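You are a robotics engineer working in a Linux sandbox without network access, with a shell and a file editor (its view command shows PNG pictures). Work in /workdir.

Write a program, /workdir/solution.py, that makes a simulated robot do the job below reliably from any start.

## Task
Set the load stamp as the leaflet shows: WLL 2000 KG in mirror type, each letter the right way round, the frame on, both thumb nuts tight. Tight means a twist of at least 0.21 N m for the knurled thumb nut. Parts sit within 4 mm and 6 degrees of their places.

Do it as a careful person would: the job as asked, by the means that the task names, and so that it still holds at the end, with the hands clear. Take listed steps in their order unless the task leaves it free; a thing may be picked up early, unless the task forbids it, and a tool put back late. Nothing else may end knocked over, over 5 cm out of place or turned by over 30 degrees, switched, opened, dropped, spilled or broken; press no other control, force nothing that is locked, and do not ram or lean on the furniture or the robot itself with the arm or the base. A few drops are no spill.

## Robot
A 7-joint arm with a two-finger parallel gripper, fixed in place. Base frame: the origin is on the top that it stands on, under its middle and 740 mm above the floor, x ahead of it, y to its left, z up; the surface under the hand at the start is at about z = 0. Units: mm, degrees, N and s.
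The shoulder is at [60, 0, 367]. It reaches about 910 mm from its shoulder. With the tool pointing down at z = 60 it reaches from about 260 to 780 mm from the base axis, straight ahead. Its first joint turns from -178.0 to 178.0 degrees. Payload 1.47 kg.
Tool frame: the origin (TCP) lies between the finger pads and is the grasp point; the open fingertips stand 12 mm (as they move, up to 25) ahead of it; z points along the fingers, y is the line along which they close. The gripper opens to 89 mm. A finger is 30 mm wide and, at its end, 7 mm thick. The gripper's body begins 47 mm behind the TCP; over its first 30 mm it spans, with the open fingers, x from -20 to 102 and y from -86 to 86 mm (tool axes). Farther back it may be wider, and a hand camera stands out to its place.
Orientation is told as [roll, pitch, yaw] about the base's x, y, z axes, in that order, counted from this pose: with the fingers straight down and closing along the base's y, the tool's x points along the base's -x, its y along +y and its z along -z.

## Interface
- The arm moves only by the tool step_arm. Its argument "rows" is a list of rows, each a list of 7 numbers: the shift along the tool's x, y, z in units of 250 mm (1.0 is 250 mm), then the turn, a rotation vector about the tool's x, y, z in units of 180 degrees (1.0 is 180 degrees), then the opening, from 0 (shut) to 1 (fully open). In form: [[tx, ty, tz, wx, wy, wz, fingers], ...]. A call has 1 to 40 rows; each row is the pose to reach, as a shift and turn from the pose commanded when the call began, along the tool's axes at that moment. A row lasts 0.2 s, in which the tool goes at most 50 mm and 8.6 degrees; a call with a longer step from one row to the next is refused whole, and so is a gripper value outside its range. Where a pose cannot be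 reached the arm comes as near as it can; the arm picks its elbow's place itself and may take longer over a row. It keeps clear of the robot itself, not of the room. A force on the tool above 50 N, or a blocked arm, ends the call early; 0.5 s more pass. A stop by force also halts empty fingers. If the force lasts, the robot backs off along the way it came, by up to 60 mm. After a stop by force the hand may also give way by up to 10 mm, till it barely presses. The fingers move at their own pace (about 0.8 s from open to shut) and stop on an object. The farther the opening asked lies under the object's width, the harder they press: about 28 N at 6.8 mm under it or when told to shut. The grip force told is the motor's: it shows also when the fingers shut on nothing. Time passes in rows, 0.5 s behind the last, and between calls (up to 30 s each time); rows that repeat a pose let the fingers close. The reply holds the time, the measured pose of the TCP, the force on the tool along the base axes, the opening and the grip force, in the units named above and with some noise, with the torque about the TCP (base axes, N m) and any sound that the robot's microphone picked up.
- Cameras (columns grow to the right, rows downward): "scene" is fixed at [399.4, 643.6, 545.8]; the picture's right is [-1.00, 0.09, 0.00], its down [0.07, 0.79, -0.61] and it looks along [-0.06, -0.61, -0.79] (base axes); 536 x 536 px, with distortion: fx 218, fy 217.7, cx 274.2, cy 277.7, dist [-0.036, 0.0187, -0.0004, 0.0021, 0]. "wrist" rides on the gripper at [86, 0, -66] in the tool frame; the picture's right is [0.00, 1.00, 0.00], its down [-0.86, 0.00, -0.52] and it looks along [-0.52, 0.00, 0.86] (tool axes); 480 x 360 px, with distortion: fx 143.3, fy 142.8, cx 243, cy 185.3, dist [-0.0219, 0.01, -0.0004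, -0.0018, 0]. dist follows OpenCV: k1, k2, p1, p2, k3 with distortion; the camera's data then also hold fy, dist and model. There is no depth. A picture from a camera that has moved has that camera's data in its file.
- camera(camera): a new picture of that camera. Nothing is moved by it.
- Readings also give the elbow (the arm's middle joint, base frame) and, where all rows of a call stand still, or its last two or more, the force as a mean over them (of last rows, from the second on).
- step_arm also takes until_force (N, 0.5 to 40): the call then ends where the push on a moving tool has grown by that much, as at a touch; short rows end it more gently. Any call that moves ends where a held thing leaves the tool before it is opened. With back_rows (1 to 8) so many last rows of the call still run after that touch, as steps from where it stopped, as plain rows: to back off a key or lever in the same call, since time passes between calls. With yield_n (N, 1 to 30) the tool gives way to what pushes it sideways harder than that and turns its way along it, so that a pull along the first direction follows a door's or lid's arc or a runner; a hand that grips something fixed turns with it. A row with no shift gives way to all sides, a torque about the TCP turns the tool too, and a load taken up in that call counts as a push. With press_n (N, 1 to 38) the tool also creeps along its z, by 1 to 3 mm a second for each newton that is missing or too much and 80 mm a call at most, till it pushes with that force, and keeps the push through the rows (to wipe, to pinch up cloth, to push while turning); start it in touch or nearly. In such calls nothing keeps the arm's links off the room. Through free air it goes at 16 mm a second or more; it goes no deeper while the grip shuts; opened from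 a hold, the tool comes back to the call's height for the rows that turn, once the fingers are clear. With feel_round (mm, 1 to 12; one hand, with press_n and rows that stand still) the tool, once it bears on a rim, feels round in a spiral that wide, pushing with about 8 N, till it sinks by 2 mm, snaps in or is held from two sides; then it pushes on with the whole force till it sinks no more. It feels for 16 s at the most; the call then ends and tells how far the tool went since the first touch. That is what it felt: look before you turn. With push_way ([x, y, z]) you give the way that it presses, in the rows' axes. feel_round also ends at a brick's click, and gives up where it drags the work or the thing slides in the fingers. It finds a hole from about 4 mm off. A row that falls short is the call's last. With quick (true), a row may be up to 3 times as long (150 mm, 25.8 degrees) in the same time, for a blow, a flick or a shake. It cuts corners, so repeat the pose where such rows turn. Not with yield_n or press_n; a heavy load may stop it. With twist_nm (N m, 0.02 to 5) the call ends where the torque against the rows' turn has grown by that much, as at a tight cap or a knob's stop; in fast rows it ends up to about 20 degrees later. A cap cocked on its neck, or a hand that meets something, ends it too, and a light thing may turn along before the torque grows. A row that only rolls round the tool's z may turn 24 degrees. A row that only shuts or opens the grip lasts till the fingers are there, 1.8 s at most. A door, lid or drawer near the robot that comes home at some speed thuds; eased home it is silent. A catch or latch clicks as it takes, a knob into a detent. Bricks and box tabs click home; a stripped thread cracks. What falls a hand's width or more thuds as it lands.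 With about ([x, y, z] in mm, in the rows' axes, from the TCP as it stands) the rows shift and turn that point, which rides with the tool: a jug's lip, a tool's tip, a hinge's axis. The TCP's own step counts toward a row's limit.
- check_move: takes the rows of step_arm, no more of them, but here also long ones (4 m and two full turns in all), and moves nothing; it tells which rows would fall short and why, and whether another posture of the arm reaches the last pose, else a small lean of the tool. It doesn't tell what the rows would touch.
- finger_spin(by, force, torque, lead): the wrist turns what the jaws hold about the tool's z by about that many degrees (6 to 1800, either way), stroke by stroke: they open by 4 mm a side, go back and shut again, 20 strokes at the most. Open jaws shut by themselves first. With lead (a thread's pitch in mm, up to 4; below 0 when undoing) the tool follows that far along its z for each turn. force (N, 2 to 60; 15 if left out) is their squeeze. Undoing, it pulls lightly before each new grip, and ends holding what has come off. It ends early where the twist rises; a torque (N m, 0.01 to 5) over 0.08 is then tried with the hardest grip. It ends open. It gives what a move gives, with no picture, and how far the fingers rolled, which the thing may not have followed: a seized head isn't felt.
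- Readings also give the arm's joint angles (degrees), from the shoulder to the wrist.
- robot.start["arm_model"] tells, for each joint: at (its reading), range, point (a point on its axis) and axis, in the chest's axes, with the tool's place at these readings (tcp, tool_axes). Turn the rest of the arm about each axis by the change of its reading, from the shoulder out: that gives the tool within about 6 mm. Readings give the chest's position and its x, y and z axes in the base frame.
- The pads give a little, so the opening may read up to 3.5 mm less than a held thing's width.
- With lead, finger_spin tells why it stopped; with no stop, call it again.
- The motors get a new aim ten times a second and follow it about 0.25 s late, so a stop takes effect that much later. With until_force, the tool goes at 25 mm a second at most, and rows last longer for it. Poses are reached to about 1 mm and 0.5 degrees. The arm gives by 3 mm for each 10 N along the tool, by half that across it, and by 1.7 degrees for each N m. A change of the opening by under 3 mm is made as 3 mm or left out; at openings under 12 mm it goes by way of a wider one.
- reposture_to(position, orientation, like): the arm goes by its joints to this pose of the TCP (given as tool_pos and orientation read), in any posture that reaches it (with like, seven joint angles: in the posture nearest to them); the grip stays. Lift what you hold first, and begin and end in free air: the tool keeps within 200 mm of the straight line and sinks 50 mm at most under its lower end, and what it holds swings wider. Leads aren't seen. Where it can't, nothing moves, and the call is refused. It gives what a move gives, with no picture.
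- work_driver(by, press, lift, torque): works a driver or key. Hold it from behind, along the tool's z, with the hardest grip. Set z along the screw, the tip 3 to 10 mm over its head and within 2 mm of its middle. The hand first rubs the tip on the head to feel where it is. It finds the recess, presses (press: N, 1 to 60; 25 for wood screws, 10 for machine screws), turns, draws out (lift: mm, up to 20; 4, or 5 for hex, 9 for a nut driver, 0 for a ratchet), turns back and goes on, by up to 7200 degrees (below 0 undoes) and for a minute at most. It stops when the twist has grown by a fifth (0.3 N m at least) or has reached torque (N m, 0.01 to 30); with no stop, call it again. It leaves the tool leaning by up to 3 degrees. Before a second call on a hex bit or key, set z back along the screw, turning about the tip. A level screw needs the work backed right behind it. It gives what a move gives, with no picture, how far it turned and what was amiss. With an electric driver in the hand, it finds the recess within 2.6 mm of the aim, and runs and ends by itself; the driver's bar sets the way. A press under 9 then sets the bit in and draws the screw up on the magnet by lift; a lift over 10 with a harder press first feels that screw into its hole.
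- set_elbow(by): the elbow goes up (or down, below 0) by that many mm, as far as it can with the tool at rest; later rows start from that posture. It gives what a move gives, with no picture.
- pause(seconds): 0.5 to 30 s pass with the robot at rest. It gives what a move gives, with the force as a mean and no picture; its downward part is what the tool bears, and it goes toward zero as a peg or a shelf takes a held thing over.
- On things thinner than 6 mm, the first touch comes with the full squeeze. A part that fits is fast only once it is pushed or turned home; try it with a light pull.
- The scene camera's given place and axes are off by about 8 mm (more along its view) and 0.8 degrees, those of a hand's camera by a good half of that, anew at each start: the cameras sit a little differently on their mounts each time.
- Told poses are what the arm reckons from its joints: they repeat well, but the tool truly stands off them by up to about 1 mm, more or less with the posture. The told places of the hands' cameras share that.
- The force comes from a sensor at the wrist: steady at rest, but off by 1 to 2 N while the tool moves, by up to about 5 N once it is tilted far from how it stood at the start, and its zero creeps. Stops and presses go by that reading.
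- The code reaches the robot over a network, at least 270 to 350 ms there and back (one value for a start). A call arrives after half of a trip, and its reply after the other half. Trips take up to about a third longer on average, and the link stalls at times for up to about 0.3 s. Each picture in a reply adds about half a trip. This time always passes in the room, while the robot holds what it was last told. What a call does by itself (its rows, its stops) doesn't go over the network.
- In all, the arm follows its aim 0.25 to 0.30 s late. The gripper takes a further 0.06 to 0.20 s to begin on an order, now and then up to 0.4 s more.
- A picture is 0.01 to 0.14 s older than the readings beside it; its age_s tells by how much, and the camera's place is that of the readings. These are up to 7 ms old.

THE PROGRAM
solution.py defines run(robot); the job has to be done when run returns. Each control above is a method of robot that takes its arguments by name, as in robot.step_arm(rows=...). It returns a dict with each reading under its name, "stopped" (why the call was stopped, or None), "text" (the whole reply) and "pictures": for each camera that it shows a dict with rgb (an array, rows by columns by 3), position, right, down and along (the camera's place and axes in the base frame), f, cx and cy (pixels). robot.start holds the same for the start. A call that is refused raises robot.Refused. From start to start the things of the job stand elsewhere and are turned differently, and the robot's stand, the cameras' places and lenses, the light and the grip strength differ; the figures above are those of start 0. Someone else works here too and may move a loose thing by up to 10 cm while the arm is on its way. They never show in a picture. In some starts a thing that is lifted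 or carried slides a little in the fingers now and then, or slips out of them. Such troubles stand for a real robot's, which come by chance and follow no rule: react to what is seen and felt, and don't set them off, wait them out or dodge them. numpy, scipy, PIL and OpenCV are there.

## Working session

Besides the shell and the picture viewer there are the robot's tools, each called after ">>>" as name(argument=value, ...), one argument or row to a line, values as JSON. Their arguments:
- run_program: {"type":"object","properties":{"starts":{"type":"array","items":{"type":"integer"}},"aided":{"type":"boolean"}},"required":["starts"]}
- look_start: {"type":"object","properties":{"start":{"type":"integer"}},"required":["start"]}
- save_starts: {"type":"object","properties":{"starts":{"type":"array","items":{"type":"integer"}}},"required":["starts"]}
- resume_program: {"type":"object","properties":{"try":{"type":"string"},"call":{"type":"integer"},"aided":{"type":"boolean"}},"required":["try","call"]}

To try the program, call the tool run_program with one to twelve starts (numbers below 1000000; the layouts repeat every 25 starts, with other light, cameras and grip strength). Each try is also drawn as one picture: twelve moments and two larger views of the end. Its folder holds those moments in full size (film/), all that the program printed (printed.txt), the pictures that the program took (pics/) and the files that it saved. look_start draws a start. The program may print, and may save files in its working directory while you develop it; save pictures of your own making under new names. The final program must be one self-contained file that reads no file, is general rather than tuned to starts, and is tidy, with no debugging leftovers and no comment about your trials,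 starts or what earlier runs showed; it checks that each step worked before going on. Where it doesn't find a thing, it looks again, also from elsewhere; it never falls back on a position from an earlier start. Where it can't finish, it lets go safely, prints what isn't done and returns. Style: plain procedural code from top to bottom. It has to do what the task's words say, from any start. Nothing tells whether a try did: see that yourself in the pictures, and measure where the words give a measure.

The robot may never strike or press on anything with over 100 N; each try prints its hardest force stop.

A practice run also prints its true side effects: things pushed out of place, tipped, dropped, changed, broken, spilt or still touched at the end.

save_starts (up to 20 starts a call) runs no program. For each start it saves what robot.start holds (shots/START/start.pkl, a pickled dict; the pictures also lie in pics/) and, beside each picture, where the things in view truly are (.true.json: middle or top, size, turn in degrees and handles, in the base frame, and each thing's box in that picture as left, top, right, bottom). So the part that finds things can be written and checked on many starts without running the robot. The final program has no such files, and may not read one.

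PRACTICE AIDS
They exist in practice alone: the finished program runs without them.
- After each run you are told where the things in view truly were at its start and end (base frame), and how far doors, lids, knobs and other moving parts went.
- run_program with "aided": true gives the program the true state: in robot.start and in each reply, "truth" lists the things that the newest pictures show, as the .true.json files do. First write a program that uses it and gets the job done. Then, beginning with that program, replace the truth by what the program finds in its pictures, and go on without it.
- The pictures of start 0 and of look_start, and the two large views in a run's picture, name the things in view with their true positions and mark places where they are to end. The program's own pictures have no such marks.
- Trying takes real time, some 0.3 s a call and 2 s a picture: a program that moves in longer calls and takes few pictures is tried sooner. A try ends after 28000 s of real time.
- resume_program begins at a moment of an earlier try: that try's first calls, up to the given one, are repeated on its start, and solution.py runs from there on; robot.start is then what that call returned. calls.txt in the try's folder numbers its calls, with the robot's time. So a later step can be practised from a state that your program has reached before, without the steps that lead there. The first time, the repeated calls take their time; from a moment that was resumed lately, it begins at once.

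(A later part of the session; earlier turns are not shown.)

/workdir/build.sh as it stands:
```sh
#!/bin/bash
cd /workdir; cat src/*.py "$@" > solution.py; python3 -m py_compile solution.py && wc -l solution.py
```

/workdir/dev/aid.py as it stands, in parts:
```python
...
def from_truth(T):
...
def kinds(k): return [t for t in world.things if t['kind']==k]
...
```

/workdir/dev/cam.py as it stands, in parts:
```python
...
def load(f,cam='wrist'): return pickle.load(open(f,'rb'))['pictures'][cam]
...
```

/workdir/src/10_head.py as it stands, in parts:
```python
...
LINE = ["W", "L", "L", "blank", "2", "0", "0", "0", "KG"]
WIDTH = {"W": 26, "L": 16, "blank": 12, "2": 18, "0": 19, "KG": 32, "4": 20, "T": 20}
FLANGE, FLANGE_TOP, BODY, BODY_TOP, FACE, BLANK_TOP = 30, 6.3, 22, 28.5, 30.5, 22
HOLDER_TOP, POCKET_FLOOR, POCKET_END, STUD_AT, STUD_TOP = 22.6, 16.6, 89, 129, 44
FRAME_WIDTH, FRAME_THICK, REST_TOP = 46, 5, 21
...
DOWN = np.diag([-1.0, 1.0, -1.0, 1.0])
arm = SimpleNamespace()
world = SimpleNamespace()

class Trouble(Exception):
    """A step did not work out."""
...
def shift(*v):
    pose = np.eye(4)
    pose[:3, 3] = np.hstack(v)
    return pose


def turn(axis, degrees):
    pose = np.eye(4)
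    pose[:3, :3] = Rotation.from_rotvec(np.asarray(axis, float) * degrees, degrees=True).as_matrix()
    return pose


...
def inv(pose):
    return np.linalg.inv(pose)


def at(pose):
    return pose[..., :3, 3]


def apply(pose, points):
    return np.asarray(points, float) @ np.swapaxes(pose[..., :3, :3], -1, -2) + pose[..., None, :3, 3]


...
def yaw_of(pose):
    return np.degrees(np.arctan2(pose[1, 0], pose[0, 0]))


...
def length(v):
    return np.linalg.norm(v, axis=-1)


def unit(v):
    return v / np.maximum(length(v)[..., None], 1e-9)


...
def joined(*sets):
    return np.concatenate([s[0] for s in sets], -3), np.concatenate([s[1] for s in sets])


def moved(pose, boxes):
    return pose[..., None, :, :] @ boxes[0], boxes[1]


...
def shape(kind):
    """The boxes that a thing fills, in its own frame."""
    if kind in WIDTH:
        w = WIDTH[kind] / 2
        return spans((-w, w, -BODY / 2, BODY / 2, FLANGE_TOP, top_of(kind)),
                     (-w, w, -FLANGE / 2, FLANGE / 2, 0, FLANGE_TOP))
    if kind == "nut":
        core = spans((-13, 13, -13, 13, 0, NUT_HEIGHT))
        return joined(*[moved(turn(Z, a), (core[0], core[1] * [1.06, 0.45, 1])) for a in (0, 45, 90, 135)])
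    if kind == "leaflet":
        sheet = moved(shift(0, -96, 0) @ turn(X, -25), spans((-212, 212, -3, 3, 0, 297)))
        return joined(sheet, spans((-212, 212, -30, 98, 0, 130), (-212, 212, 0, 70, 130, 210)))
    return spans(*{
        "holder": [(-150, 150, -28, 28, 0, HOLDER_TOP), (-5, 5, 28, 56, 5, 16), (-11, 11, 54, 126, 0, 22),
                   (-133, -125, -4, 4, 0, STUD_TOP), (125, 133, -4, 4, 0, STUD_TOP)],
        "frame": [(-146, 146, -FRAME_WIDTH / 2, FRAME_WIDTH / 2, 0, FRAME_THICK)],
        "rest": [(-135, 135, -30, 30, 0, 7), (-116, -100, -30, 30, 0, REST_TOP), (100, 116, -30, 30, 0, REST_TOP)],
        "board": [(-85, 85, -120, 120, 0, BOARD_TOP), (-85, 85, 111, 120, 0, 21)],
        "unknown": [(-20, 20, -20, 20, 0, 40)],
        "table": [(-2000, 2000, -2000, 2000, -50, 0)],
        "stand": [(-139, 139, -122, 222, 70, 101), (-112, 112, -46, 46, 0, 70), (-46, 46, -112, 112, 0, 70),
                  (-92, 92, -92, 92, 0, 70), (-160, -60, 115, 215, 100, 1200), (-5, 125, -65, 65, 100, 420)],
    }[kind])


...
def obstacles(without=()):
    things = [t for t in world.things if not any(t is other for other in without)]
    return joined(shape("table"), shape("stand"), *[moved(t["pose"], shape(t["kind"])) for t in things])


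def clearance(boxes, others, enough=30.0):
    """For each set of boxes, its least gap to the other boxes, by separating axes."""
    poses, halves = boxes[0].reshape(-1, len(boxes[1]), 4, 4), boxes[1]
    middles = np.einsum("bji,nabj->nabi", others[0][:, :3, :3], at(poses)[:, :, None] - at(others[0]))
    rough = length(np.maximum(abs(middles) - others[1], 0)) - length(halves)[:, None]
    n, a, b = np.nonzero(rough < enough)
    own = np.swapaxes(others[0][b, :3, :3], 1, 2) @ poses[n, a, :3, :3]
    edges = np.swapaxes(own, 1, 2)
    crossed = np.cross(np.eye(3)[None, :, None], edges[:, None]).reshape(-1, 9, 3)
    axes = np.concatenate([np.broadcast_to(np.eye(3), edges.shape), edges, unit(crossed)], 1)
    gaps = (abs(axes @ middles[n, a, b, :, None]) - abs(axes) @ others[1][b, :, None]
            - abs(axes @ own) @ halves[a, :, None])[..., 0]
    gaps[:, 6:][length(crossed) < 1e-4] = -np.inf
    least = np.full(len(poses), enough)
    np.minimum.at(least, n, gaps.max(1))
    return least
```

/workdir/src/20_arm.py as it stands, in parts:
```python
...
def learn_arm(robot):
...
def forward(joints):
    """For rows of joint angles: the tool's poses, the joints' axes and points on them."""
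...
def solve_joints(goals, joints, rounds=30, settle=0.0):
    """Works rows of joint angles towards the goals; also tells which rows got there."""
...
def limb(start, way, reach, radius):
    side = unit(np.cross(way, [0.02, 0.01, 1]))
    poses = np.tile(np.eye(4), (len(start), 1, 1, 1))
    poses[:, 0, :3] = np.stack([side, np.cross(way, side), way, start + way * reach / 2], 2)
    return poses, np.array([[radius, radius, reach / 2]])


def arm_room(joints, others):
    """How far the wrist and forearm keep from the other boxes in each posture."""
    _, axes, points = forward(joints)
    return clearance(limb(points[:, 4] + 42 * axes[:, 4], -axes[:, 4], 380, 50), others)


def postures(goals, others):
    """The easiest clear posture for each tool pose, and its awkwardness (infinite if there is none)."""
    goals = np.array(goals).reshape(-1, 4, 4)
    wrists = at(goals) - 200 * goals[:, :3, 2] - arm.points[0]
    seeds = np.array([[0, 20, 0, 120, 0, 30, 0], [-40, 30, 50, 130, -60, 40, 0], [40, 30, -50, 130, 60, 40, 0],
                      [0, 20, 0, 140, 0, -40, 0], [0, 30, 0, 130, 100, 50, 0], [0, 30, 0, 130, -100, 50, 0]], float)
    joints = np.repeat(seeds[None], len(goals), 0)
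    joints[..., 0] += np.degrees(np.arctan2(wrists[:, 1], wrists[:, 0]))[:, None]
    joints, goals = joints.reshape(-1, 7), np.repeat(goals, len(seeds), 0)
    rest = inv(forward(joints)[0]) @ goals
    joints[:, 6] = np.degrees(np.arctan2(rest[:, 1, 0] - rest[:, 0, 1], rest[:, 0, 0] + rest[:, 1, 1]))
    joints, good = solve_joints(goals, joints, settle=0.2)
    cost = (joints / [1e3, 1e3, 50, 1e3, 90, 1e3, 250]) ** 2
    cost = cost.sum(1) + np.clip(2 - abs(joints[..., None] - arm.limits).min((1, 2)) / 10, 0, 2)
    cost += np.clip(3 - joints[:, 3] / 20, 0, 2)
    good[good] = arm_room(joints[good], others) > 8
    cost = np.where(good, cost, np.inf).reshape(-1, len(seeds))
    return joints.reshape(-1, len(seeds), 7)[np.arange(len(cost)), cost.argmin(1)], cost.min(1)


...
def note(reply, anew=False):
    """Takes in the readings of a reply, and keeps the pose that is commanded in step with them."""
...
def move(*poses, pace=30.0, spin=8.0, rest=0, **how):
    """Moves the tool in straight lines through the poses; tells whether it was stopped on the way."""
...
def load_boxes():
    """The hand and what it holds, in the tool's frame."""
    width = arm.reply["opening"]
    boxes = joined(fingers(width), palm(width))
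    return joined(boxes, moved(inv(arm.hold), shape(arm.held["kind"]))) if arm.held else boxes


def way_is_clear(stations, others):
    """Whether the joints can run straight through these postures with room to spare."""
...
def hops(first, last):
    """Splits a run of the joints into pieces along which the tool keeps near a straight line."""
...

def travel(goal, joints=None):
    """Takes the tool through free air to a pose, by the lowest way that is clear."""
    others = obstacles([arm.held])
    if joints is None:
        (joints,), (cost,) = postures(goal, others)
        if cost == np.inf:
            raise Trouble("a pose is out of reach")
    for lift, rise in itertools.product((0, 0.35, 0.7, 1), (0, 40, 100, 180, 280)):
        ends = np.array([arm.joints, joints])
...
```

View /workdir/tmp/a.png

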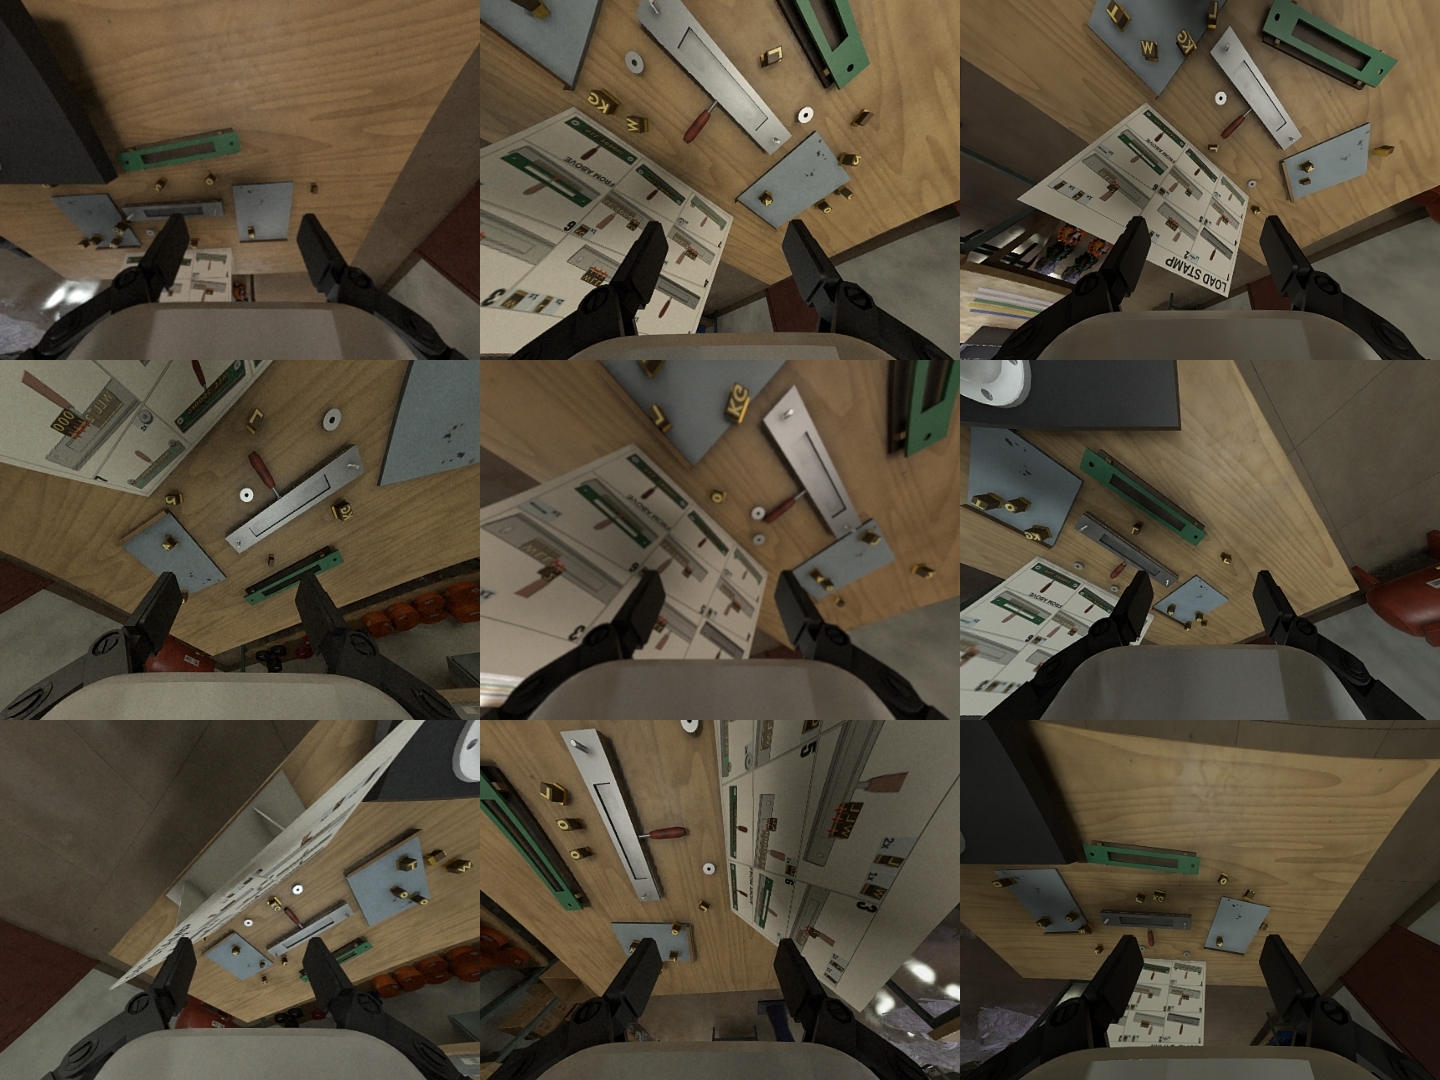

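```bash
cd /workdir && python3 - <<'EOF'
import re
s=open('src/10_head.py').read()
s=s.replace('"T": 20}','"T": 22}').replace('30, 6.3, 22, 28.5, 30.5, 22','30, 7, 22, 28.5, 30.5, 22').replace('22.6, 16.6, 89','22.3, 15, 89')
s=s.replace('''        "table": [(-2000, 2000, -2000, 2000, -50, 0)],
''','''        "table": [(-2000, 2000, -2000, 2000, -50, world.unseen)],
''')
s=s.replace('world = SimpleNamespace()','world = SimpleNamespace()')
s+='''
def hidden(points, eyes, boxes):
    """Whether the boxes stand between each point and the eye that looks at it."""
    back, half = inv(boxes[0]), boxes[1][:, None] - 0.1
    starts = apply(back, np.reshape(points, (-1, 3)))
    ways = apply(back, np.broadcast_to(eyes, np.shape(points)).reshape(-1, 3)) - starts + 1e-9
    one, other = (-half - starts) / ways, (half - starts) / ways
    enter, leave = np.minimum(one, other).max(2), np.maximum(one, other).min(2)
    return (np.maximum(enter, 0) < np.minimum(leave, 1)).any(0).reshape(np.shape(points)[:-1])

'''
s=s.replace('    return least\n\n\ndef hidden','    return least\n\n\ndef hidden')
open('src/10_head.py','w').write(s)
EOF
tail -20 src/10_head.py
cat > src/30_look.py <<'EOF'

# ---------------------------------------------------------------- taking pictures

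def view_of(shot):
    """A picture with its lens and the camera's pose as the robot tells it."""
    told = shift(shot["position"])
    told[:3, :3] = Rotation.from_matrix(np.transpose([shot["right"], shot["down"], shot["along"]])).as_matrix()
    lens = np.array([shot["f"], shot["fy"], shot["cx"], shot["cy"], *shot["dist"]])
    return SimpleNamespace(told=told, lens=lens, rgb=np.asarray(shot["rgb"], np.float32))


def eye_of(view):
    return at(view.told @ world.mount)


def project(view, points):
    """The pixels of the points, and which of them lie in the picture and clear of the hand."""
    camera = view.told @ world.mount
    x, y, z = np.moveaxis((points - at(camera)) @ camera[:3, :3], -1, 0)
    fx, fy, cx, cy, k1, k2, p1, p2, k3 = view.lens
    x, y = x / np.maximum(z, 1), y / np.maximum(z, 1)
    r = np.minimum(x * x + y * y, 6)
    bend = 1 + r * (k1 + r * (k2 + r * k3))
    u = cx + fx * (x * bend + 2 * p1 * x * y + p2 * (r + 2 * x * x))
    v = cy + fy * (y * bend + 2 * p2 * x * y + p1 * (r + 2 * y * y))
    seen = (z > 1) & (u > 3) & (u < view.rgb.shape[1] - 4) & (v > 3)
    return np.stack([u, v], -1), seen & ((y < 0.07) | ((y < 0.45) & (abs(x) < view.gap)))


def sample(image, pixels):
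    grid = np.float32(pixels).reshape(-1, pixels.shape[-2], 2)
    values = cv2.remap(image, grid, None, cv2.INTER_LINEAR, borderMode=cv2.BORDER_REPLICATE)
    return values.reshape(pixels.shape[:-1] + image.shape[2:])


def snap():
    view = view_of(arm.robot.camera(camera="wrist")["pictures"]["wrist"])
    view.gap = (arm.reply["opening"] / 2 - 12) / 110
    return view


def look(point, eye, yaws=range(0, 360, 30)):
    """A picture of the point from the eye or from as near to it as the hand can get; None if it can't."""
    point, eye, others = np.array(point, float), np.array(eye, float), obstacles([arm.held])
    across = unit(np.cross(eye - arm.points[0], Z))
    poses, costs = [], []
    for far, lean, yaw in itertools.product((1, 1.25, 1.6), (0, 20, 40, -20), yaws):
        camera = turn(across, lean) @ turn(Z, yaw) @ DOWN @ world.lens_in_hand
        camera[:3, 3] = point + far * (eye - point)
        x, y, z = apply(inv(camera), [point])[0]
        if abs(x) < 1.1 * z and -0.95 * z < y < -0.1 * z:
            poses.append(camera @ inv(world.lens_in_hand))
            costs.append(6 * (far - 1) + abs(lean) / 30 + (x / z) ** 2 + 4 * (y / z + 0.5) ** 2)
    poses, costs = np.reshape(poses, (-1, 4, 4)), np.array(costs)
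    clear = clearance(moved(poses, load_boxes()), others) > 10
    joints, awkward = postures(poses[clear], others)
    costs = costs[clear] + awkward + length(joints - arm.joints) / 150
    for best in np.argsort(costs)[:3]:
        if costs[best] < np.inf and way_to(joints[best]):
            travel(poses[clear][best], joints[best])
            return snap()
    return None

EOF
python3 - <<'EOF'
s=open('/workdir/src/20_arm.py').read()
a=s.index('def travel(')
s=s[:a]+'''def way_to(joints):
    """The postures along the lowest clear way to the given one; None if there is no such way."""
    others = obstacles([arm.held])
    for tuck, rise in itertools.product((0, 0.35, 0.7, 1), (0, 40, 100, 180, 280)):
        ends = np.array([arm.joints, joints])
        if rise:
            ends = solve_joints(shift(0, 0, rise) @ forward(ends)[0], ends, 12)[0]
        tucked = ends + tuck * ([0, -15, 0, 115, 0, 80, 0] - ends) * [0, 1, 1, 1, 1, 1, 0]
        stations = [arm.joints, ends[0], tucked[0], tucked[1], ends[1], joints]
        stations = [a for a, b in zip(stations, stations[1:]) if abs(a - b).max() > 0.01] + [joints]
        if len(stations) == 1 or way_is_clear(stations, others):
            return [stop for a, b in zip(stations, stations[1:]) for stop in hops(a, b)] or [joints]
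    return None


def travel(goal, joints=None):
    """Takes the tool through free air to a pose."""
    if joints is None:
        (joints,), (cost,) = postures(goal, obstacles([arm.held]))
        if cost == np.inf:
            raise Trouble("a pose is out of reach")
    stops = way_to(joints)
    if not stops:
        raise Trouble("no clear way leads to a pose")
    for stop in stops:
        pose = goal if stop is stops[-1] else forward(stop[None])[0][0]
        angles = Rotation.from_matrix((pose @ DOWN)[:3, :3]).as_euler("xyz", degrees=True)
        try:
            reply = arm.robot.reposture_to(position=at(pose).tolist(), orientation=angles.tolist(), like=stop.tolist())
        except arm.robot.Refused as refusal:
            raise Trouble(f"the arm refuses a posture ({refusal})")
        note(reply, True)
        if reply["stopped"] or length(at(arm.pose) - at(pose)) > 8:
            raise Trouble(f"a move ended early ({reply['stopped']})")

'''
s=s.replace('''    goals = np.array(goals).reshape(-1, 4, 4)
''','''    goals = np.array(goals).reshape(-1, 4, 4)
    if not len(goals):
        return np.zeros((0, 7)), np.zeros(0)
''')
open('/workdir/src/20_arm.py','w').write(s)
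EOF
cat > dev/collect.py <<'EOF'
def rec(tag,point,eye,**k):
    t0=time.time()
    try: v=look(point,eye,**k)
    except Trouble as e:
        print('TROUBLE',tag,e); return
    if v is None: print('none',tag,np.array(point),np.array(eye)); return
    d=length(at(v.told)-eye)
    if d>5: print('far',tag,d.round())
    REC.append(dict(tag=tag,told=v.told,lens=v.lens,rgb=v.rgb.astype(np.uint8),gap=v.gap,joints=arm.joints,tool=arm.pose))
REC=[]
def run(robot):
    learn_arm(robot)
    world.mount=np.eye(4); world.things=[]; world.unseen=275
    world.lens_in_hand=inv(arm.pose)@view_of(robot.start['pictures']['wrist']).told
    TR={(t['name'],tuple(t['centre'])):t for t in robot.start['truth']}
    p=at(arm.pose).copy(); a0=np.degrees(np.arctan2(p[1],p[0]-60))
    move(shift(0,0,max(0,340-p[2]))@arm.aim)
    cam=arm.robot.camera
    class R:
        def __getattr__(s,n): return getattr(robot,n)
        def camera(s,**k):
            r=robot.camera(**k)
            for t in r['truth']: TR.setdefault((t['name'],tuple(t['centre'])),t)
            return r
    arm.robot=R()
    for da,r in ((-40,330),(-40,560),(0,560),(0,330),(40,330),(40,560)):
        q=at(shift(60,0,0)@turn(Z,a0+da)@shift(r,0,0))
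        rec('high',q,q+[0,0,430])
    T=from_truth(list(TR.values())); world.things=T
    H=kinds('holder')[0]['pose']; F=kinds('frame')[0]['pose']; hy=yaw_of(H)
    for u in (-200,200):
        q=at(H@shift(u,90,0)); rec('mid',q,q+[0,0,390])
    world.unseen=46
    for P,u,h,y in ((F,70,150,0),(F,-70,150,180),(F,0,200,90),(H,0,200,270),(H,-70,150,0),(H,70,150,180)):
        q=at(P@shift(u,0,0)); rec('cal',q,q*[1,1,0]+[0,0,h+20],yaws=[hy+90+y+d for d in (-30,0,30)])
    for i,u in enumerate((-370,-125,125,370)):
        for v in (-190,-20,150)[::(-1)**i]:
            q=at(H@shift(u,v,0)); rec('ras',q,q+[0,0,250])
    rng=np.random.default_rng(0)
    T=from_truth(list(TR.values())); world.things=T
    todo=[t for t in T if t['kind'] in WIDTH or t['kind']=='nut']
    while todo:
        t=min(todo,key=lambda t:length(at(t['pose'])-at(arm.pose))); todo=[o for o in todo if o is not t]
        q=np.r_[t['true']['centre'][:2],20]+np.r_[rng.normal(0,4,2),0]
        a=np.degrees(np.arctan2(q[1],q[0]-60))
        for k in ((0,120,240) if t['kind']!='nut' else (60,240)):
            rec(('close',t['true']['name'],tuple(t['true']['centre'])),q,q+at(turn(Z,a+60+k)@shift(60,0,115)))
    pickle.dump(dict(views=REC,truth=list(TR.values())),open('data.pkl','wb'))
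    print(len(REC),'views')
EOF
./build.sh dev/aid.py dev/collect.py
```

```text
    crossed = np.cross(np.eye(3)[None, :, None], edges[:, None]).reshape(-1, 9, 3)
    axes = np.concatenate([np.broadcast_to(np.eye(3), edges.shape), edges, unit(crossed)], 1)
    gaps = (abs(axes @ middles[n, a, b, :, None]) - abs(axes) @ others[1][b, :, None]
            - abs(axes @ own) @ halves[a, :, None])[..., 0]
    gaps[:, 6:][length(crossed) < 1e-4] = -np.inf
    least = np.full(len(poses), enough)
    np.minimum.at(least, n, gaps.max(1))
    return least



def hidden(points, eyes, boxes):
    """Whether the boxes stand between each point and the eye that looks at it."""
    back, half = inv(boxes[0]), boxes[1][:, None] - 0.1
    starts = apply(back, np.reshape(points, (-1, 3)))
    ways = apply(back, np.broadcast_to(eyes, np.shape(points)).reshape(-1, 3)) - starts + 1e-9
    one, other = (-half - starts) / ways, (half - starts) / ways
    enter, leave = np.minimum(one, other).max(2), np.maximum(one, other).min(2)
    return (np.maximum(enter, 0) < np.minimum(leave, 1)).any(0).reshape(np.shape(points)[:-1])

513 solution.py
```

>>> run_program(
  starts=[16],
  aided=true,
)

```text
start 16: the program ran to its end; ended at 287 s after 181 calls; force stops 0; side effects: none; picture: runs/012_start16/film.png
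truly, at the start (base frame, mm): letter w block middle [272.0, 205.0, 15.0], turned 145.0 degrees; letter l block middle [642.0, -186.0, 15.0], turned -94.0 degrees; letter l block middle [249.0, 144.0, 8.0], turned 140.0 degrees; blank block middle [654.0, -273.0, 20.0], turned 68.0 degrees; figure two block middle [766.0, -255.0, 15.0], turned 109.0 degrees; zero block middle [364.0, 160.0, 24.0], turned 152.0 degrees; zero block middle [513.0, -489.0, 15.0], turned 114.0 degrees; zero block middle [341.0, 92.0, 24.0], turned -39.0 degrees; kilogram block middle [385.0, -252.0, 15.0], turned -139.0 degrees; clamp frame middle [651.0, 6.0, 24.0], turned 138.0 degrees; knurled thumb nut middle [456.0, -330.0, 7.0], turned 73.0 degrees; knurled thumb nut middle [337.0, -192.0, 7.0], turned 154.0 degrees; leaflet middle [290.0, -359.0, 133.0], turned 132.0 degrees; figure four block middle [571.0, -373.0, 24.0], turned 139.0 degrees; type holder middle [459.0, -165.0, 22.0], turned 132.0 degrees
truly, at the end (base frame, mm): letter w block middle [272.0, 205.0, 15.0], turned 145.0 degrees; letter l block middle [642.0, -186.0, 15.0], turned -94.0 degrees; letter l block middle [249.0, 144.0, 8.0], turned 140.0 degrees; blank block middle [654.0, -273.0, 20.0], turned 68.0 degrees; figure two block middle [766.0, -255.0, 15.0], turned 109.0 degrees; zero block middle [364.0, 160.0, 24.0], turned 152.0 degrees; zero block middle [513.0, -489.0, 15.0], turned 114.0 degrees; zero block middle [341.0, 92.0, 24.0], turned -39.0 degrees; kilogram block middle [385.0, -252.0, 15.0], turned -139.0 degrees; clamp frame middle [651.0, 6.0, 24.0], turned 138.0 degrees; knurled thumb nut middle [456.0, -330.0, 7.0], turned 73.0 degrees; knurled thumb nut middle [337.0, -192.0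, 7.0], turned 154.0 degrees; figure four block middle [571.0, -373.0, 24.0], turned 139.0 degrees; type board middle [639.0, -366.0, 11.0], turned 132.0 degrees; leaflet middle [290.0, -359.0, 133.0], turned 132.0 degrees; type holder middle [459.0, -165.0, 22.0], turned 132.0 degrees
TROUBLE high the arm refuses a posture (it found no way there; nothing moved)
TROUBLE mid the arm refuses a posture (it found no way there; nothing moved)
none ras [ 883.67 -280.51    0.  ] [ 883.67 -280.51  250.  ]
none ras [135.84  41.91   0.  ] [135.84  41.91 250.  ]
far ('close', 'knurled thumb nut', (456.0, -330.0, 7.0)) 33.0
far ('close', 'figure two block', (766.0, -255.0, 15.0)) 32.0
far ('close', 'figure two block', (766.0, -255.0, 15.0)) 33.0
59 views
```

```bash
cd /workdir && head -50 runs/012_start16/calls.txt; python3 - <<'EOF'
import pickle,numpy as np
np.set_printoptions(suppress=True,precision=0,linewidth=170)
d=pickle.load(open('runs/012_start16/data.pkl','rb'))
for v in d['views'][:30]: print(v['tag'] if isinstance(v['tag'],str) else v['tag'][1],v['told'][:3,3],v['joints'],np.degrees(np.arccos(-v['tool'][2,2])).round())
EOF
```

```text
1 0.9 s step_arm
2 3.2 s reposture_to
3 3.5 s camera
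4 6.2 s reposture_to
5 6.5 s camera
6 9.3 s reposture_to
7 9.6 s camera
8 12.2 s reposture_to
9 14.3 s reposture_to
10 15.5 s reposture_to
11 15.8 s camera
12 18.8 s reposture_to
13 19.1 s camera
14 20.9 s reposture_to
15 21.2 s camera
16 24.2 s reposture_to
17 24.6 s camera
18 28.8 s reposture_to
19 29.1 s camera
20 32.5 s reposture_to
21 35.6 s reposture_to
22 35.9 s camera
23 39.1 s reposture_to
24 39.4 s camera
25 41.6 s reposture_to
26 41.9 s camera
27 45.9 s reposture_to
28 46.2 s camera
29 49.0 s reposture_to
30 49.4 s camera
31 52.0 s reposture_to
32 52.3 s camera
33 55.7 s reposture_to
34 56.0 s camera
35 58.3 s reposture_to
36 58.6 s camera
37 60.3 s reposture_to
38 60.6 s camera
39 63.4 s reposture_to
40 63.7 s camera
41 66.2 s reposture_to
42 66.5 s camera
43 69.0 s reposture_to
44 69.3 s camera
45 71.9 s reposture_to
46 72.2 s camera
47 74.9 s reposture_to
48 75.2 s camera
49 77.8 s reposture_to
50 78.1 s camera
high [   3. -325.  430.] [-87. -30.   2. 138.   1.  71.  94.] 0.0
high [ -36. -551.  430.] [-90.   6.  -2. 104.   0.  70.  57.] 0.0
high [ 340. -486.  430.] [-68.   2.  13. 108.  -1.  70.  36.] 0.0
high [ 371. -112.  430.] [-17. -48.   0. 150.   0.  78.  13.] 0.0
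high [ 586. -192.  431.] [-17.  -0.  -1. 111.   0.  69.  12.] 0.0
mid [ 562. -342.  390.] [-34.  10.  -1. 105.   0.  65.  -5.] 0.0
cal [599.  52. 171.] [  4.  21.   0. 132.  -0.  27.  -7.] 0.0
cal [703. -41. 170.] [  6.  56.  -3.  70.   4.  54. 110.] 0.0
cal [651.   6. 220.] [ -12.   40.    6.   91.   -4.   50. -107.] 0.0
cal [ 495. -132.  220.] [-14.   1.  -3. 150.  -0.  30.   2.] 0.0
cal [ 542. -184.  170.] [-28.  20.   1. 134.  -1.  26. -38.] 0.0
cal [448. -81. 170.] [  6.  16.  -5. 141.   3.  23. 106.] 0.0
ras [ 757. -394.  250.] [-25.  55.  -2.  68.   0.  37.  34.] 20.0
ras [ 632. -507.  250.] [-38.  52.  -2.  63.   2.  65.  20.] 0.0
ras [ 467. -326.  250.] [-32.   8.  -2. 134.   1.  38.  25.] 0.0
ras [ 593. -212.  250.] [-20.  15.  -0. 123.  -0.  41.  10.] 0.0
ras [720. -99. 251.] [-10.  31.   0. 100.   0.  50. -10.] 0.0
ras [554.  87. 250.] [  4.   5.   2. 138.  -0.  38. -24.] 0.0
ras [427. -26. 250.] [-12. -18.  -1. 162.  -1.  36. -43.] 0.0
ras [ 301. -140.  250.] [ -44.  -20.   -4.  163.   -2.   36. -106.] 0.0
ras [262. 157. 250.] [  26.  -18.   -5.  162.   -3.   36. -126.] 0.0
ras [388. 269. 250.] [ 27.   4.   1. 138.  -0.  37. -92.] 0.0
zero block [368. 220. 135.] [ 23.  15.   1. 143.  -6.  42. -60.] 20.0
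zero block [311. 132. 135.] [  17.   14.   -1.  161.  -16.  -15. -148.] 20.0
zero block [416. 127. 134.] [ 24.   9.   1. 150.   2.  41.  23.] 20.0
zero block [356. 151. 135.] [ 23.   1.   3. 160.  -1.  39.  -4.] 20.0
zero block [287.  74. 134.] [   1.   12.   -4.  171.  -21.  -23. -133.] 20.0
zero block [388.  52. 134.] [ 10.   2.   1. 160.   2.  39.  10.] 20.0
letter t block [272. 126. 135.] [ 16.   0.  -4. 167. -11.  33. -67.] 20.0
letter t block [203.  48. 135.] [  19.   -0.    7.  165. -150.    6.  -64.] 20.0
```

View /workdir/runs/012_start16/film.png

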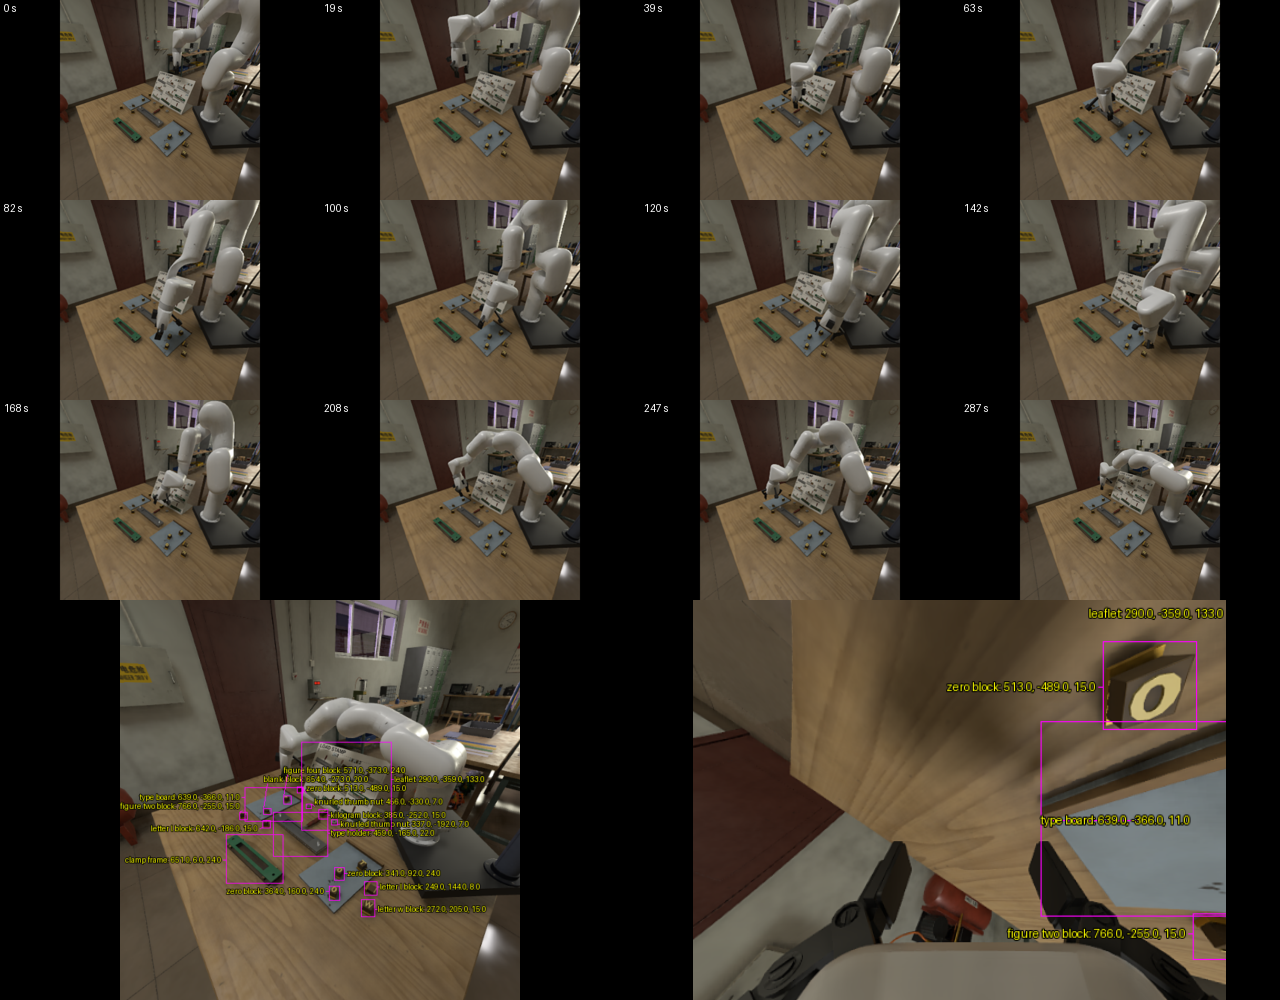

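```bash
cd /workdir && python3 - <<'EOF'
s=open('/workdir/src/20_arm.py').read()
s=s.replace('''    """How far the wrist and forearm keep from the other boxes in each posture."""
    _, axes, points = forward(joints)
    return clearance(limb(points[:, 4] + 42 * axes[:, 4], -axes[:, 4], 380, 50), others)
''','''    """How far the wrist, forearm and elbow keep from the other boxes in each posture."""
    _, axes, points = forward(joints)
    forearm = limb(points[:, 4] + 42 * axes[:, 4], -axes[:, 4], 380, 50)
    elbow = limb(points[:, 3] - 90 * axes[:, 3], axes[:, 3], 180, 70)
    return clearance(joined(forearm, elbow), others)
''')
open('/workdir/src/20_arm.py','w').write(s)
EOF
./build.sh dev/aid.py dev/collect.py
```

```text
515 solution.py
```

>>> run_program(
  starts=[102,105,106,121],
  aided=true,
)

```text
start 102: the program ran to its end; ended at 298 s after 179 calls; force stops 0; side effects: none; picture: runs/013_start102/film.png
truly, at the start (base frame, mm): letter w block middle [466.0, -84.0, 15.0], turned 168.0 degrees; letter l block middle [629.0, 390.0, 19.0], turned -42.0 degrees; letter l block middle [368.0, 161.0, 15.0], turned -162.0 degrees; blank block middle [459.0, 354.0, 11.0], turned 67.0 degrees; figure two block middle [542.0, 359.0, 20.0], turned -108.0 degrees; zero block middle [118.0, -214.0, 15.0], turned 61.0 degrees; zero block middle [677.0, 354.0, 15.0], turned 49.0 degrees; zero block middle [312.0, -172.0, 24.0], turned 112.0 degrees; kilogram block middle [429.0, -131.0, 15.0], turned 45.0 degrees; clamp frame middle [294.0, 192.0, 24.0], turned -134.0 degrees; knurled thumb nut middle [453.0, 240.0, 7.0], turned 141.0 degrees; knurled thumb nut middle [374.0, -60.0, 7.0], turned -162.0 degrees; frame rest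 middle [294.0, 192.0, 11.0], turned -134.0 degrees
truly, at the end (base frame, mm): letter w block middle [466.0, -84.0, 15.0], turned 168.0 degrees; letter l block middle [629.0, 390.0, 19.0], turned -42.0 degrees; letter l block middle [368.0, 161.0, 15.0], turned -162.0 degrees; blank block middle [459.0, 354.0, 11.0], turned 67.0 degrees; figure two block middle [542.0, 359.0, 20.0], turned -108.0 degrees; zero block middle [118.0, -214.0, 15.0], turned 61.0 degrees; zero block middle [677.0, 354.0, 15.0], turned 49.0 degrees; zero block middle [312.0, -172.0, 24.0], turned 112.0 degrees; kilogram block middle [429.0, -131.0, 15.0], turned 45.0 degrees; clamp frame middle [294.0, 192.0, 24.0], turned -134.0 degrees; knurled thumb nut middle [453.0, 240.0, 7.0], turned 141.0 degrees; knurled thumb nut middle [374.0, -60.0, 7.0], turned -162.0 degrees; figure four block middle [641.0, 188.0, 24.0], turned -126.0 degrees; type board middle [627.0, 254.0, 11.0], turned -133.0 degrees; type holder middle [444.0, 56.0, 22.0], turned -133.0 degrees; leaflet middle [649.0, -110.0, 133.0], turned -133.0 degrees
none ras [ 17.38 -52.08   0.  ] [ 17.38 -52.08 250.  ]
far ('close', 'zero block', (118.0, -214.0, 15.0)) 33.0
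far ('close', 'zero block', (118.0, -214.0, 15.0)) 32.0
none ('close', 'kilogram block', (429.0, -131.0, 15.0)) [ 426.19 -136.06   20.  ] [ 436.21 -195.22  135.  ]
none ('close', 'letter w block', (466.0, -84.0, 15.0)) [463.51 -83.83  20.  ] [503.45 -39.06 135.  ]
far ('close', 'letter l block', (629.0, 390.0, 19.0)) 32.0
far ('close', 'zero block', (677.0, 354.0, 15.0)) 32.0
far ('close', 'zero block', (677.0, 354.0, 15.0)) 33.0
60 views

start 105: the program ran to its end; ended at 340 s after 194 calls; force stops 0; side effects: none; picture: runs/013_start105/film.png
truly, at the start (base frame, mm): letter w block middle [276.0, -208.0, 24.0], turned 84.0 degrees; letter l block middle [483.0, -71.0, 15.0], turned 179.0 degrees; letter l block middle [226.0, -81.0, 24.0], turned 84.0 degrees; blank block middle [589.0, 228.0, 20.0], turned 24.0 degrees; figure two block middle [710.0, 92.0, 15.0], turned 166.0 degrees; zero block middle [153.0, -233.0, 24.0], turned -11.0 degrees; zero block middle [491.0, 426.0, 13.0], turned -160.0 degrees; zero block middle [187.0, -102.0, 24.0], turned -138.0 degrees; kilogram block middle [267.0, -134.0, 24.0], turned 37.0 degrees; clamp frame middle [272.0, 163.0, 24.0], turned -109.0 degrees; knurled thumb nut middle [603.0, 61.0, 7.0], turned -137.0 degrees; knurled thumb nut middle [361.0, -57.0, 7.0], turned -114.0 degrees; leaflet middle [584.0, -156.0, 133.0], turned -134.0 degrees; letter t block middle [229.0, -258.0, 24.0], turned -141.0 degrees; type board middle [218.0, -190.0, 11.0], turned -135.0 degrees; type holder middle [398.0, 7.0, 22.0], turned -134.0 degrees
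truly, at the end (base frame, mm): letter w block middle [276.0, -208.0, 24.0], turned 84.0 degrees; letter l block middle [483.0, -71.0, 15.0], turned 179.0 degrees; letter l block middle [226.0, -81.0, 24.0], turned 84.0 degrees; blank block middle [589.0, 228.0, 20.0], turned 24.0 degrees; figure two block middle [710.0, 92.0, 15.0], turned 166.0 degrees; zero block middle [153.0, -233.0, 24.0], turned -11.0 degrees; zero block middle [491.0, 426.0, 13.0], turned -160.0 degrees; zero block middle [187.0, -102.0, 24.0], turned -138.0 degrees; kilogram block middle [267.0, -134.0, 24.0], turned 37.0 degrees; clamp frame middle [272.0, 163.0, 24.0], turned -109.0 degrees; knurled thumb nut middle [603.0, 61.0, 7.0], turned -137.0 degrees; knurled thumb nut middle [361.0, -57.0, 7.0], turned -114.0 degrees; type board middle [546.0, 280.0, 11.0], turned -153.0 degrees; figure four block middle [536.0, 212.0, 24.0], turned -146.0 degrees; frame rest middle [272.0, 163.0, 11.0], turned -109.0 degrees; type holder middle [398.0, 7.0, 22.0], turned -134.0 degrees
none ras [139.75  82.62   0.  ] [139.75  82.62 250.  ]
far ('close', 'zero block', (187.0, -102.0, 24.0)) 33.0
none ('close', 'zero block', (187.0, -102.0, 24.0)) [ 189.56 -101.58   20.  ] [142.34 -64.56 135.  ]
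far ('close', 'zero block', (187.0, -102.0, 24.0)) 33.0
far ('close', 'letter l block', (226.0, -81.0, 24.0)) 33.0
61 views

start 106: the program ran to its end; ended at 278 s after 167 calls; force stops 0; side effects: none; picture: runs/013_start106/film.png
truly, at the start (base frame, mm): letter w block middle [418.0, -68.0, 15.0], turned -99.0 degrees; letter l block middle [229.0, 491.0, 15.0], turned -3.0 degrees; letter l block middle [309.0, 41.0, 24.0], turned 59.0 degrees; blank block middle [464.0, 513.0, 6.0], turned 98.0 degrees; figure two block middle [315.0, 751.0, 15.0], turned 160.0 degrees; zero block middle [375.0, 185.0, 10.0], turned 104.0 degrees; zero block middle [465.0, 622.0, 24.0], turned 9.0 degrees; zero block middle [246.0, 382.0, 15.0], turned 135.0 degrees; kilogram block middle [337.0, 96.0, 24.0], turned -105.0 degrees; clamp frame middle [123.0, 333.0, 24.0], turned -107.0 degrees; knurled thumb nut middle [463.0, 394.0, 7.0], turned -103.0 degrees; knurled thumb nut middle [495.0, 283.0, 7.0], turned -169.0 degrees; type holder middle [382.0, 343.0, 22.0], turned -93.0 degrees; frame rest middle [123.0, 333.0, 11.0], turned -107.0 degrees; figure four block middle [438.0, 574.0, 24.0], turned -84.0 degrees; type board middle [383.0, 615.0, 11.0], turned -91.0 degrees
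truly, at the end (base frame, mm): letter w block middle [418.0, -68.0, 15.0], turned -99.0 degrees; letter l block middle [309.0, 41.0, 24.0], turned 59.0 degrees; blank block middle [464.0, 513.0, 6.0], turned 98.0 degrees; figure two block middle [315.0, 751.0, 15.0], turned 160.0 degrees; zero block middle [375.0, 185.0, 10.0], turned 104.0 degrees; zero block middle [465.0, 622.0, 24.0], turned 9.0 degrees; kilogram block middle [337.0, 96.0, 24.0], turned -105.0 degrees; clamp frame middle [123.0, 333.0, 24.0], turned -107.0 degrees; knurled thumb nut middle [463.0, 394.0, 7.0], turned -103.0 degrees; knurled thumb nut middle [495.0, 283.0, 7.0], turned -169.0 degrees; type board middle [383.0, 615.0, 11.0], turned -91.0 degrees; figure four block middle [438.0, 574.0, 24.0], turned -84.0 degrees; type holder middle [382.0, 343.0, 22.0], turned -93.0 degrees; leaflet middle [640.0, 352.0, 133.0], turned -93.0 degrees
none ras [124.66 -14.02   0.  ] [124.66 -14.02 250.  ]
far ('close', 'letter l block', (309.0, 41.0, 24.0)) 32.0
far ('close', 'knurled thumb nut', (463.0, 394.0, 7.0)) 33.0
far ('close', 'figure four block', (438.0, 574.0, 24.0)) 32.0
far ('close', 'zero block', (465.0, 622.0, 24.0)) 32.0
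far ('close', 'zero block', (465.0, 622.0, 24.0)) 32.0
none ('close', 'figure two block', (315.0, 751.0, 15.0)) [318.61 751.38  20.  ] [279.24 796.65 135.  ]
none ('close', 'figure two block', (315.0, 751.0, 15.0)) [318.61 751.38  20.  ] [377.51 762.83 135.  ]
60 views

start 121: the program ran to its end; ended at 280 s after 168 calls; force stops 0; side effects: none; picture: runs/013_start121/film.png
truly, at the start (base frame, mm): letter w block middle [234.0, 90.0, 24.0], turned 86.0 degrees; letter l block middle [102.0, 681.0, 24.0], turned -34.0 degrees; letter l block middle [300.0, -36.0, 8.0], turned 59.0 degrees; blank block middle [170.0, 561.0, 20.0], turned -76.0 degrees; figure two block middle [365.0, 564.0, 15.0], turned -84.0 degrees; zero block middle [298.0, 121.0, 24.0], turned 78.0 degrees; zero block middle [252.0, 515.0, 13.0], turned 5.0 degrees; zero block middle [368.0, -69.0, 15.0], turned -55.0 degrees; kilogram block middle [331.0, 204.0, 13.0], turned -9.0 degrees; clamp frame middle [101.0, 355.0, 24.0], turned -85.0 degrees; knurled thumb nut middle [420.0, 279.0, 7.0], turned -114.0 degrees; knurled thumb nut middle [362.0, 277.0, 7.0], turned -88.0 degrees; frame rest middle [101.0, 355.0, 11.0], turned -85.0 degrees
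truly, at the end (base frame, mm): letter w block middle [234.0, 90.0, 24.0], turned 86.0 degrees; letter l block middle [102.0, 681.0, 24.0], turned -34.0 degrees; letter l block middle [300.0, -36.0, 8.0], turned 59.0 degrees; blank block middle [170.0, 561.0, 20.0], turned -76.0 degrees; figure two block middle [365.0, 564.0, 15.0], turned -84.0 degrees; zero block middle [298.0, 121.0, 24.0], turned 78.0 degrees; zero block middle [252.0, 515.0, 13.0], turned 5.0 degrees; kilogram block middle [331.0, 204.0, 13.0], turned -9.0 degrees; clamp frame middle [101.0, 355.0, 24.0], turned -85.0 degrees; knurled thumb nut middle [420.0, 279.0, 7.0], turned -114.0 degrees; type board middle [204.0, 637.0, 11.0], turned -98.0 degrees; figure four block middle [253.0, 590.0, 24.0], turned -91.0 degrees; frame rest middle [101.0, 355.0, 11.0], turned -85.0 degrees; type holder middle [302.0, 346.0, 22.0], turned -92.0 degrees; leaflet middle [566.0, 417.0, 133.0], turned -93.0 degrees
none high [-225.78  165.01    0.  ] [-225.78  165.01  430.  ]
none high [-424.96  280.02    0.  ] [-424.96  280.02  430.  ]
none cal [101. 355.  21.] [101. 355. 220.]
none ras [ 50.93 -15.46   0.  ] [ 50.93 -15.46 250.  ]
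far ('close', 'zero block', (298.0, 121.0, 24.0)) 33.0
59 views
```

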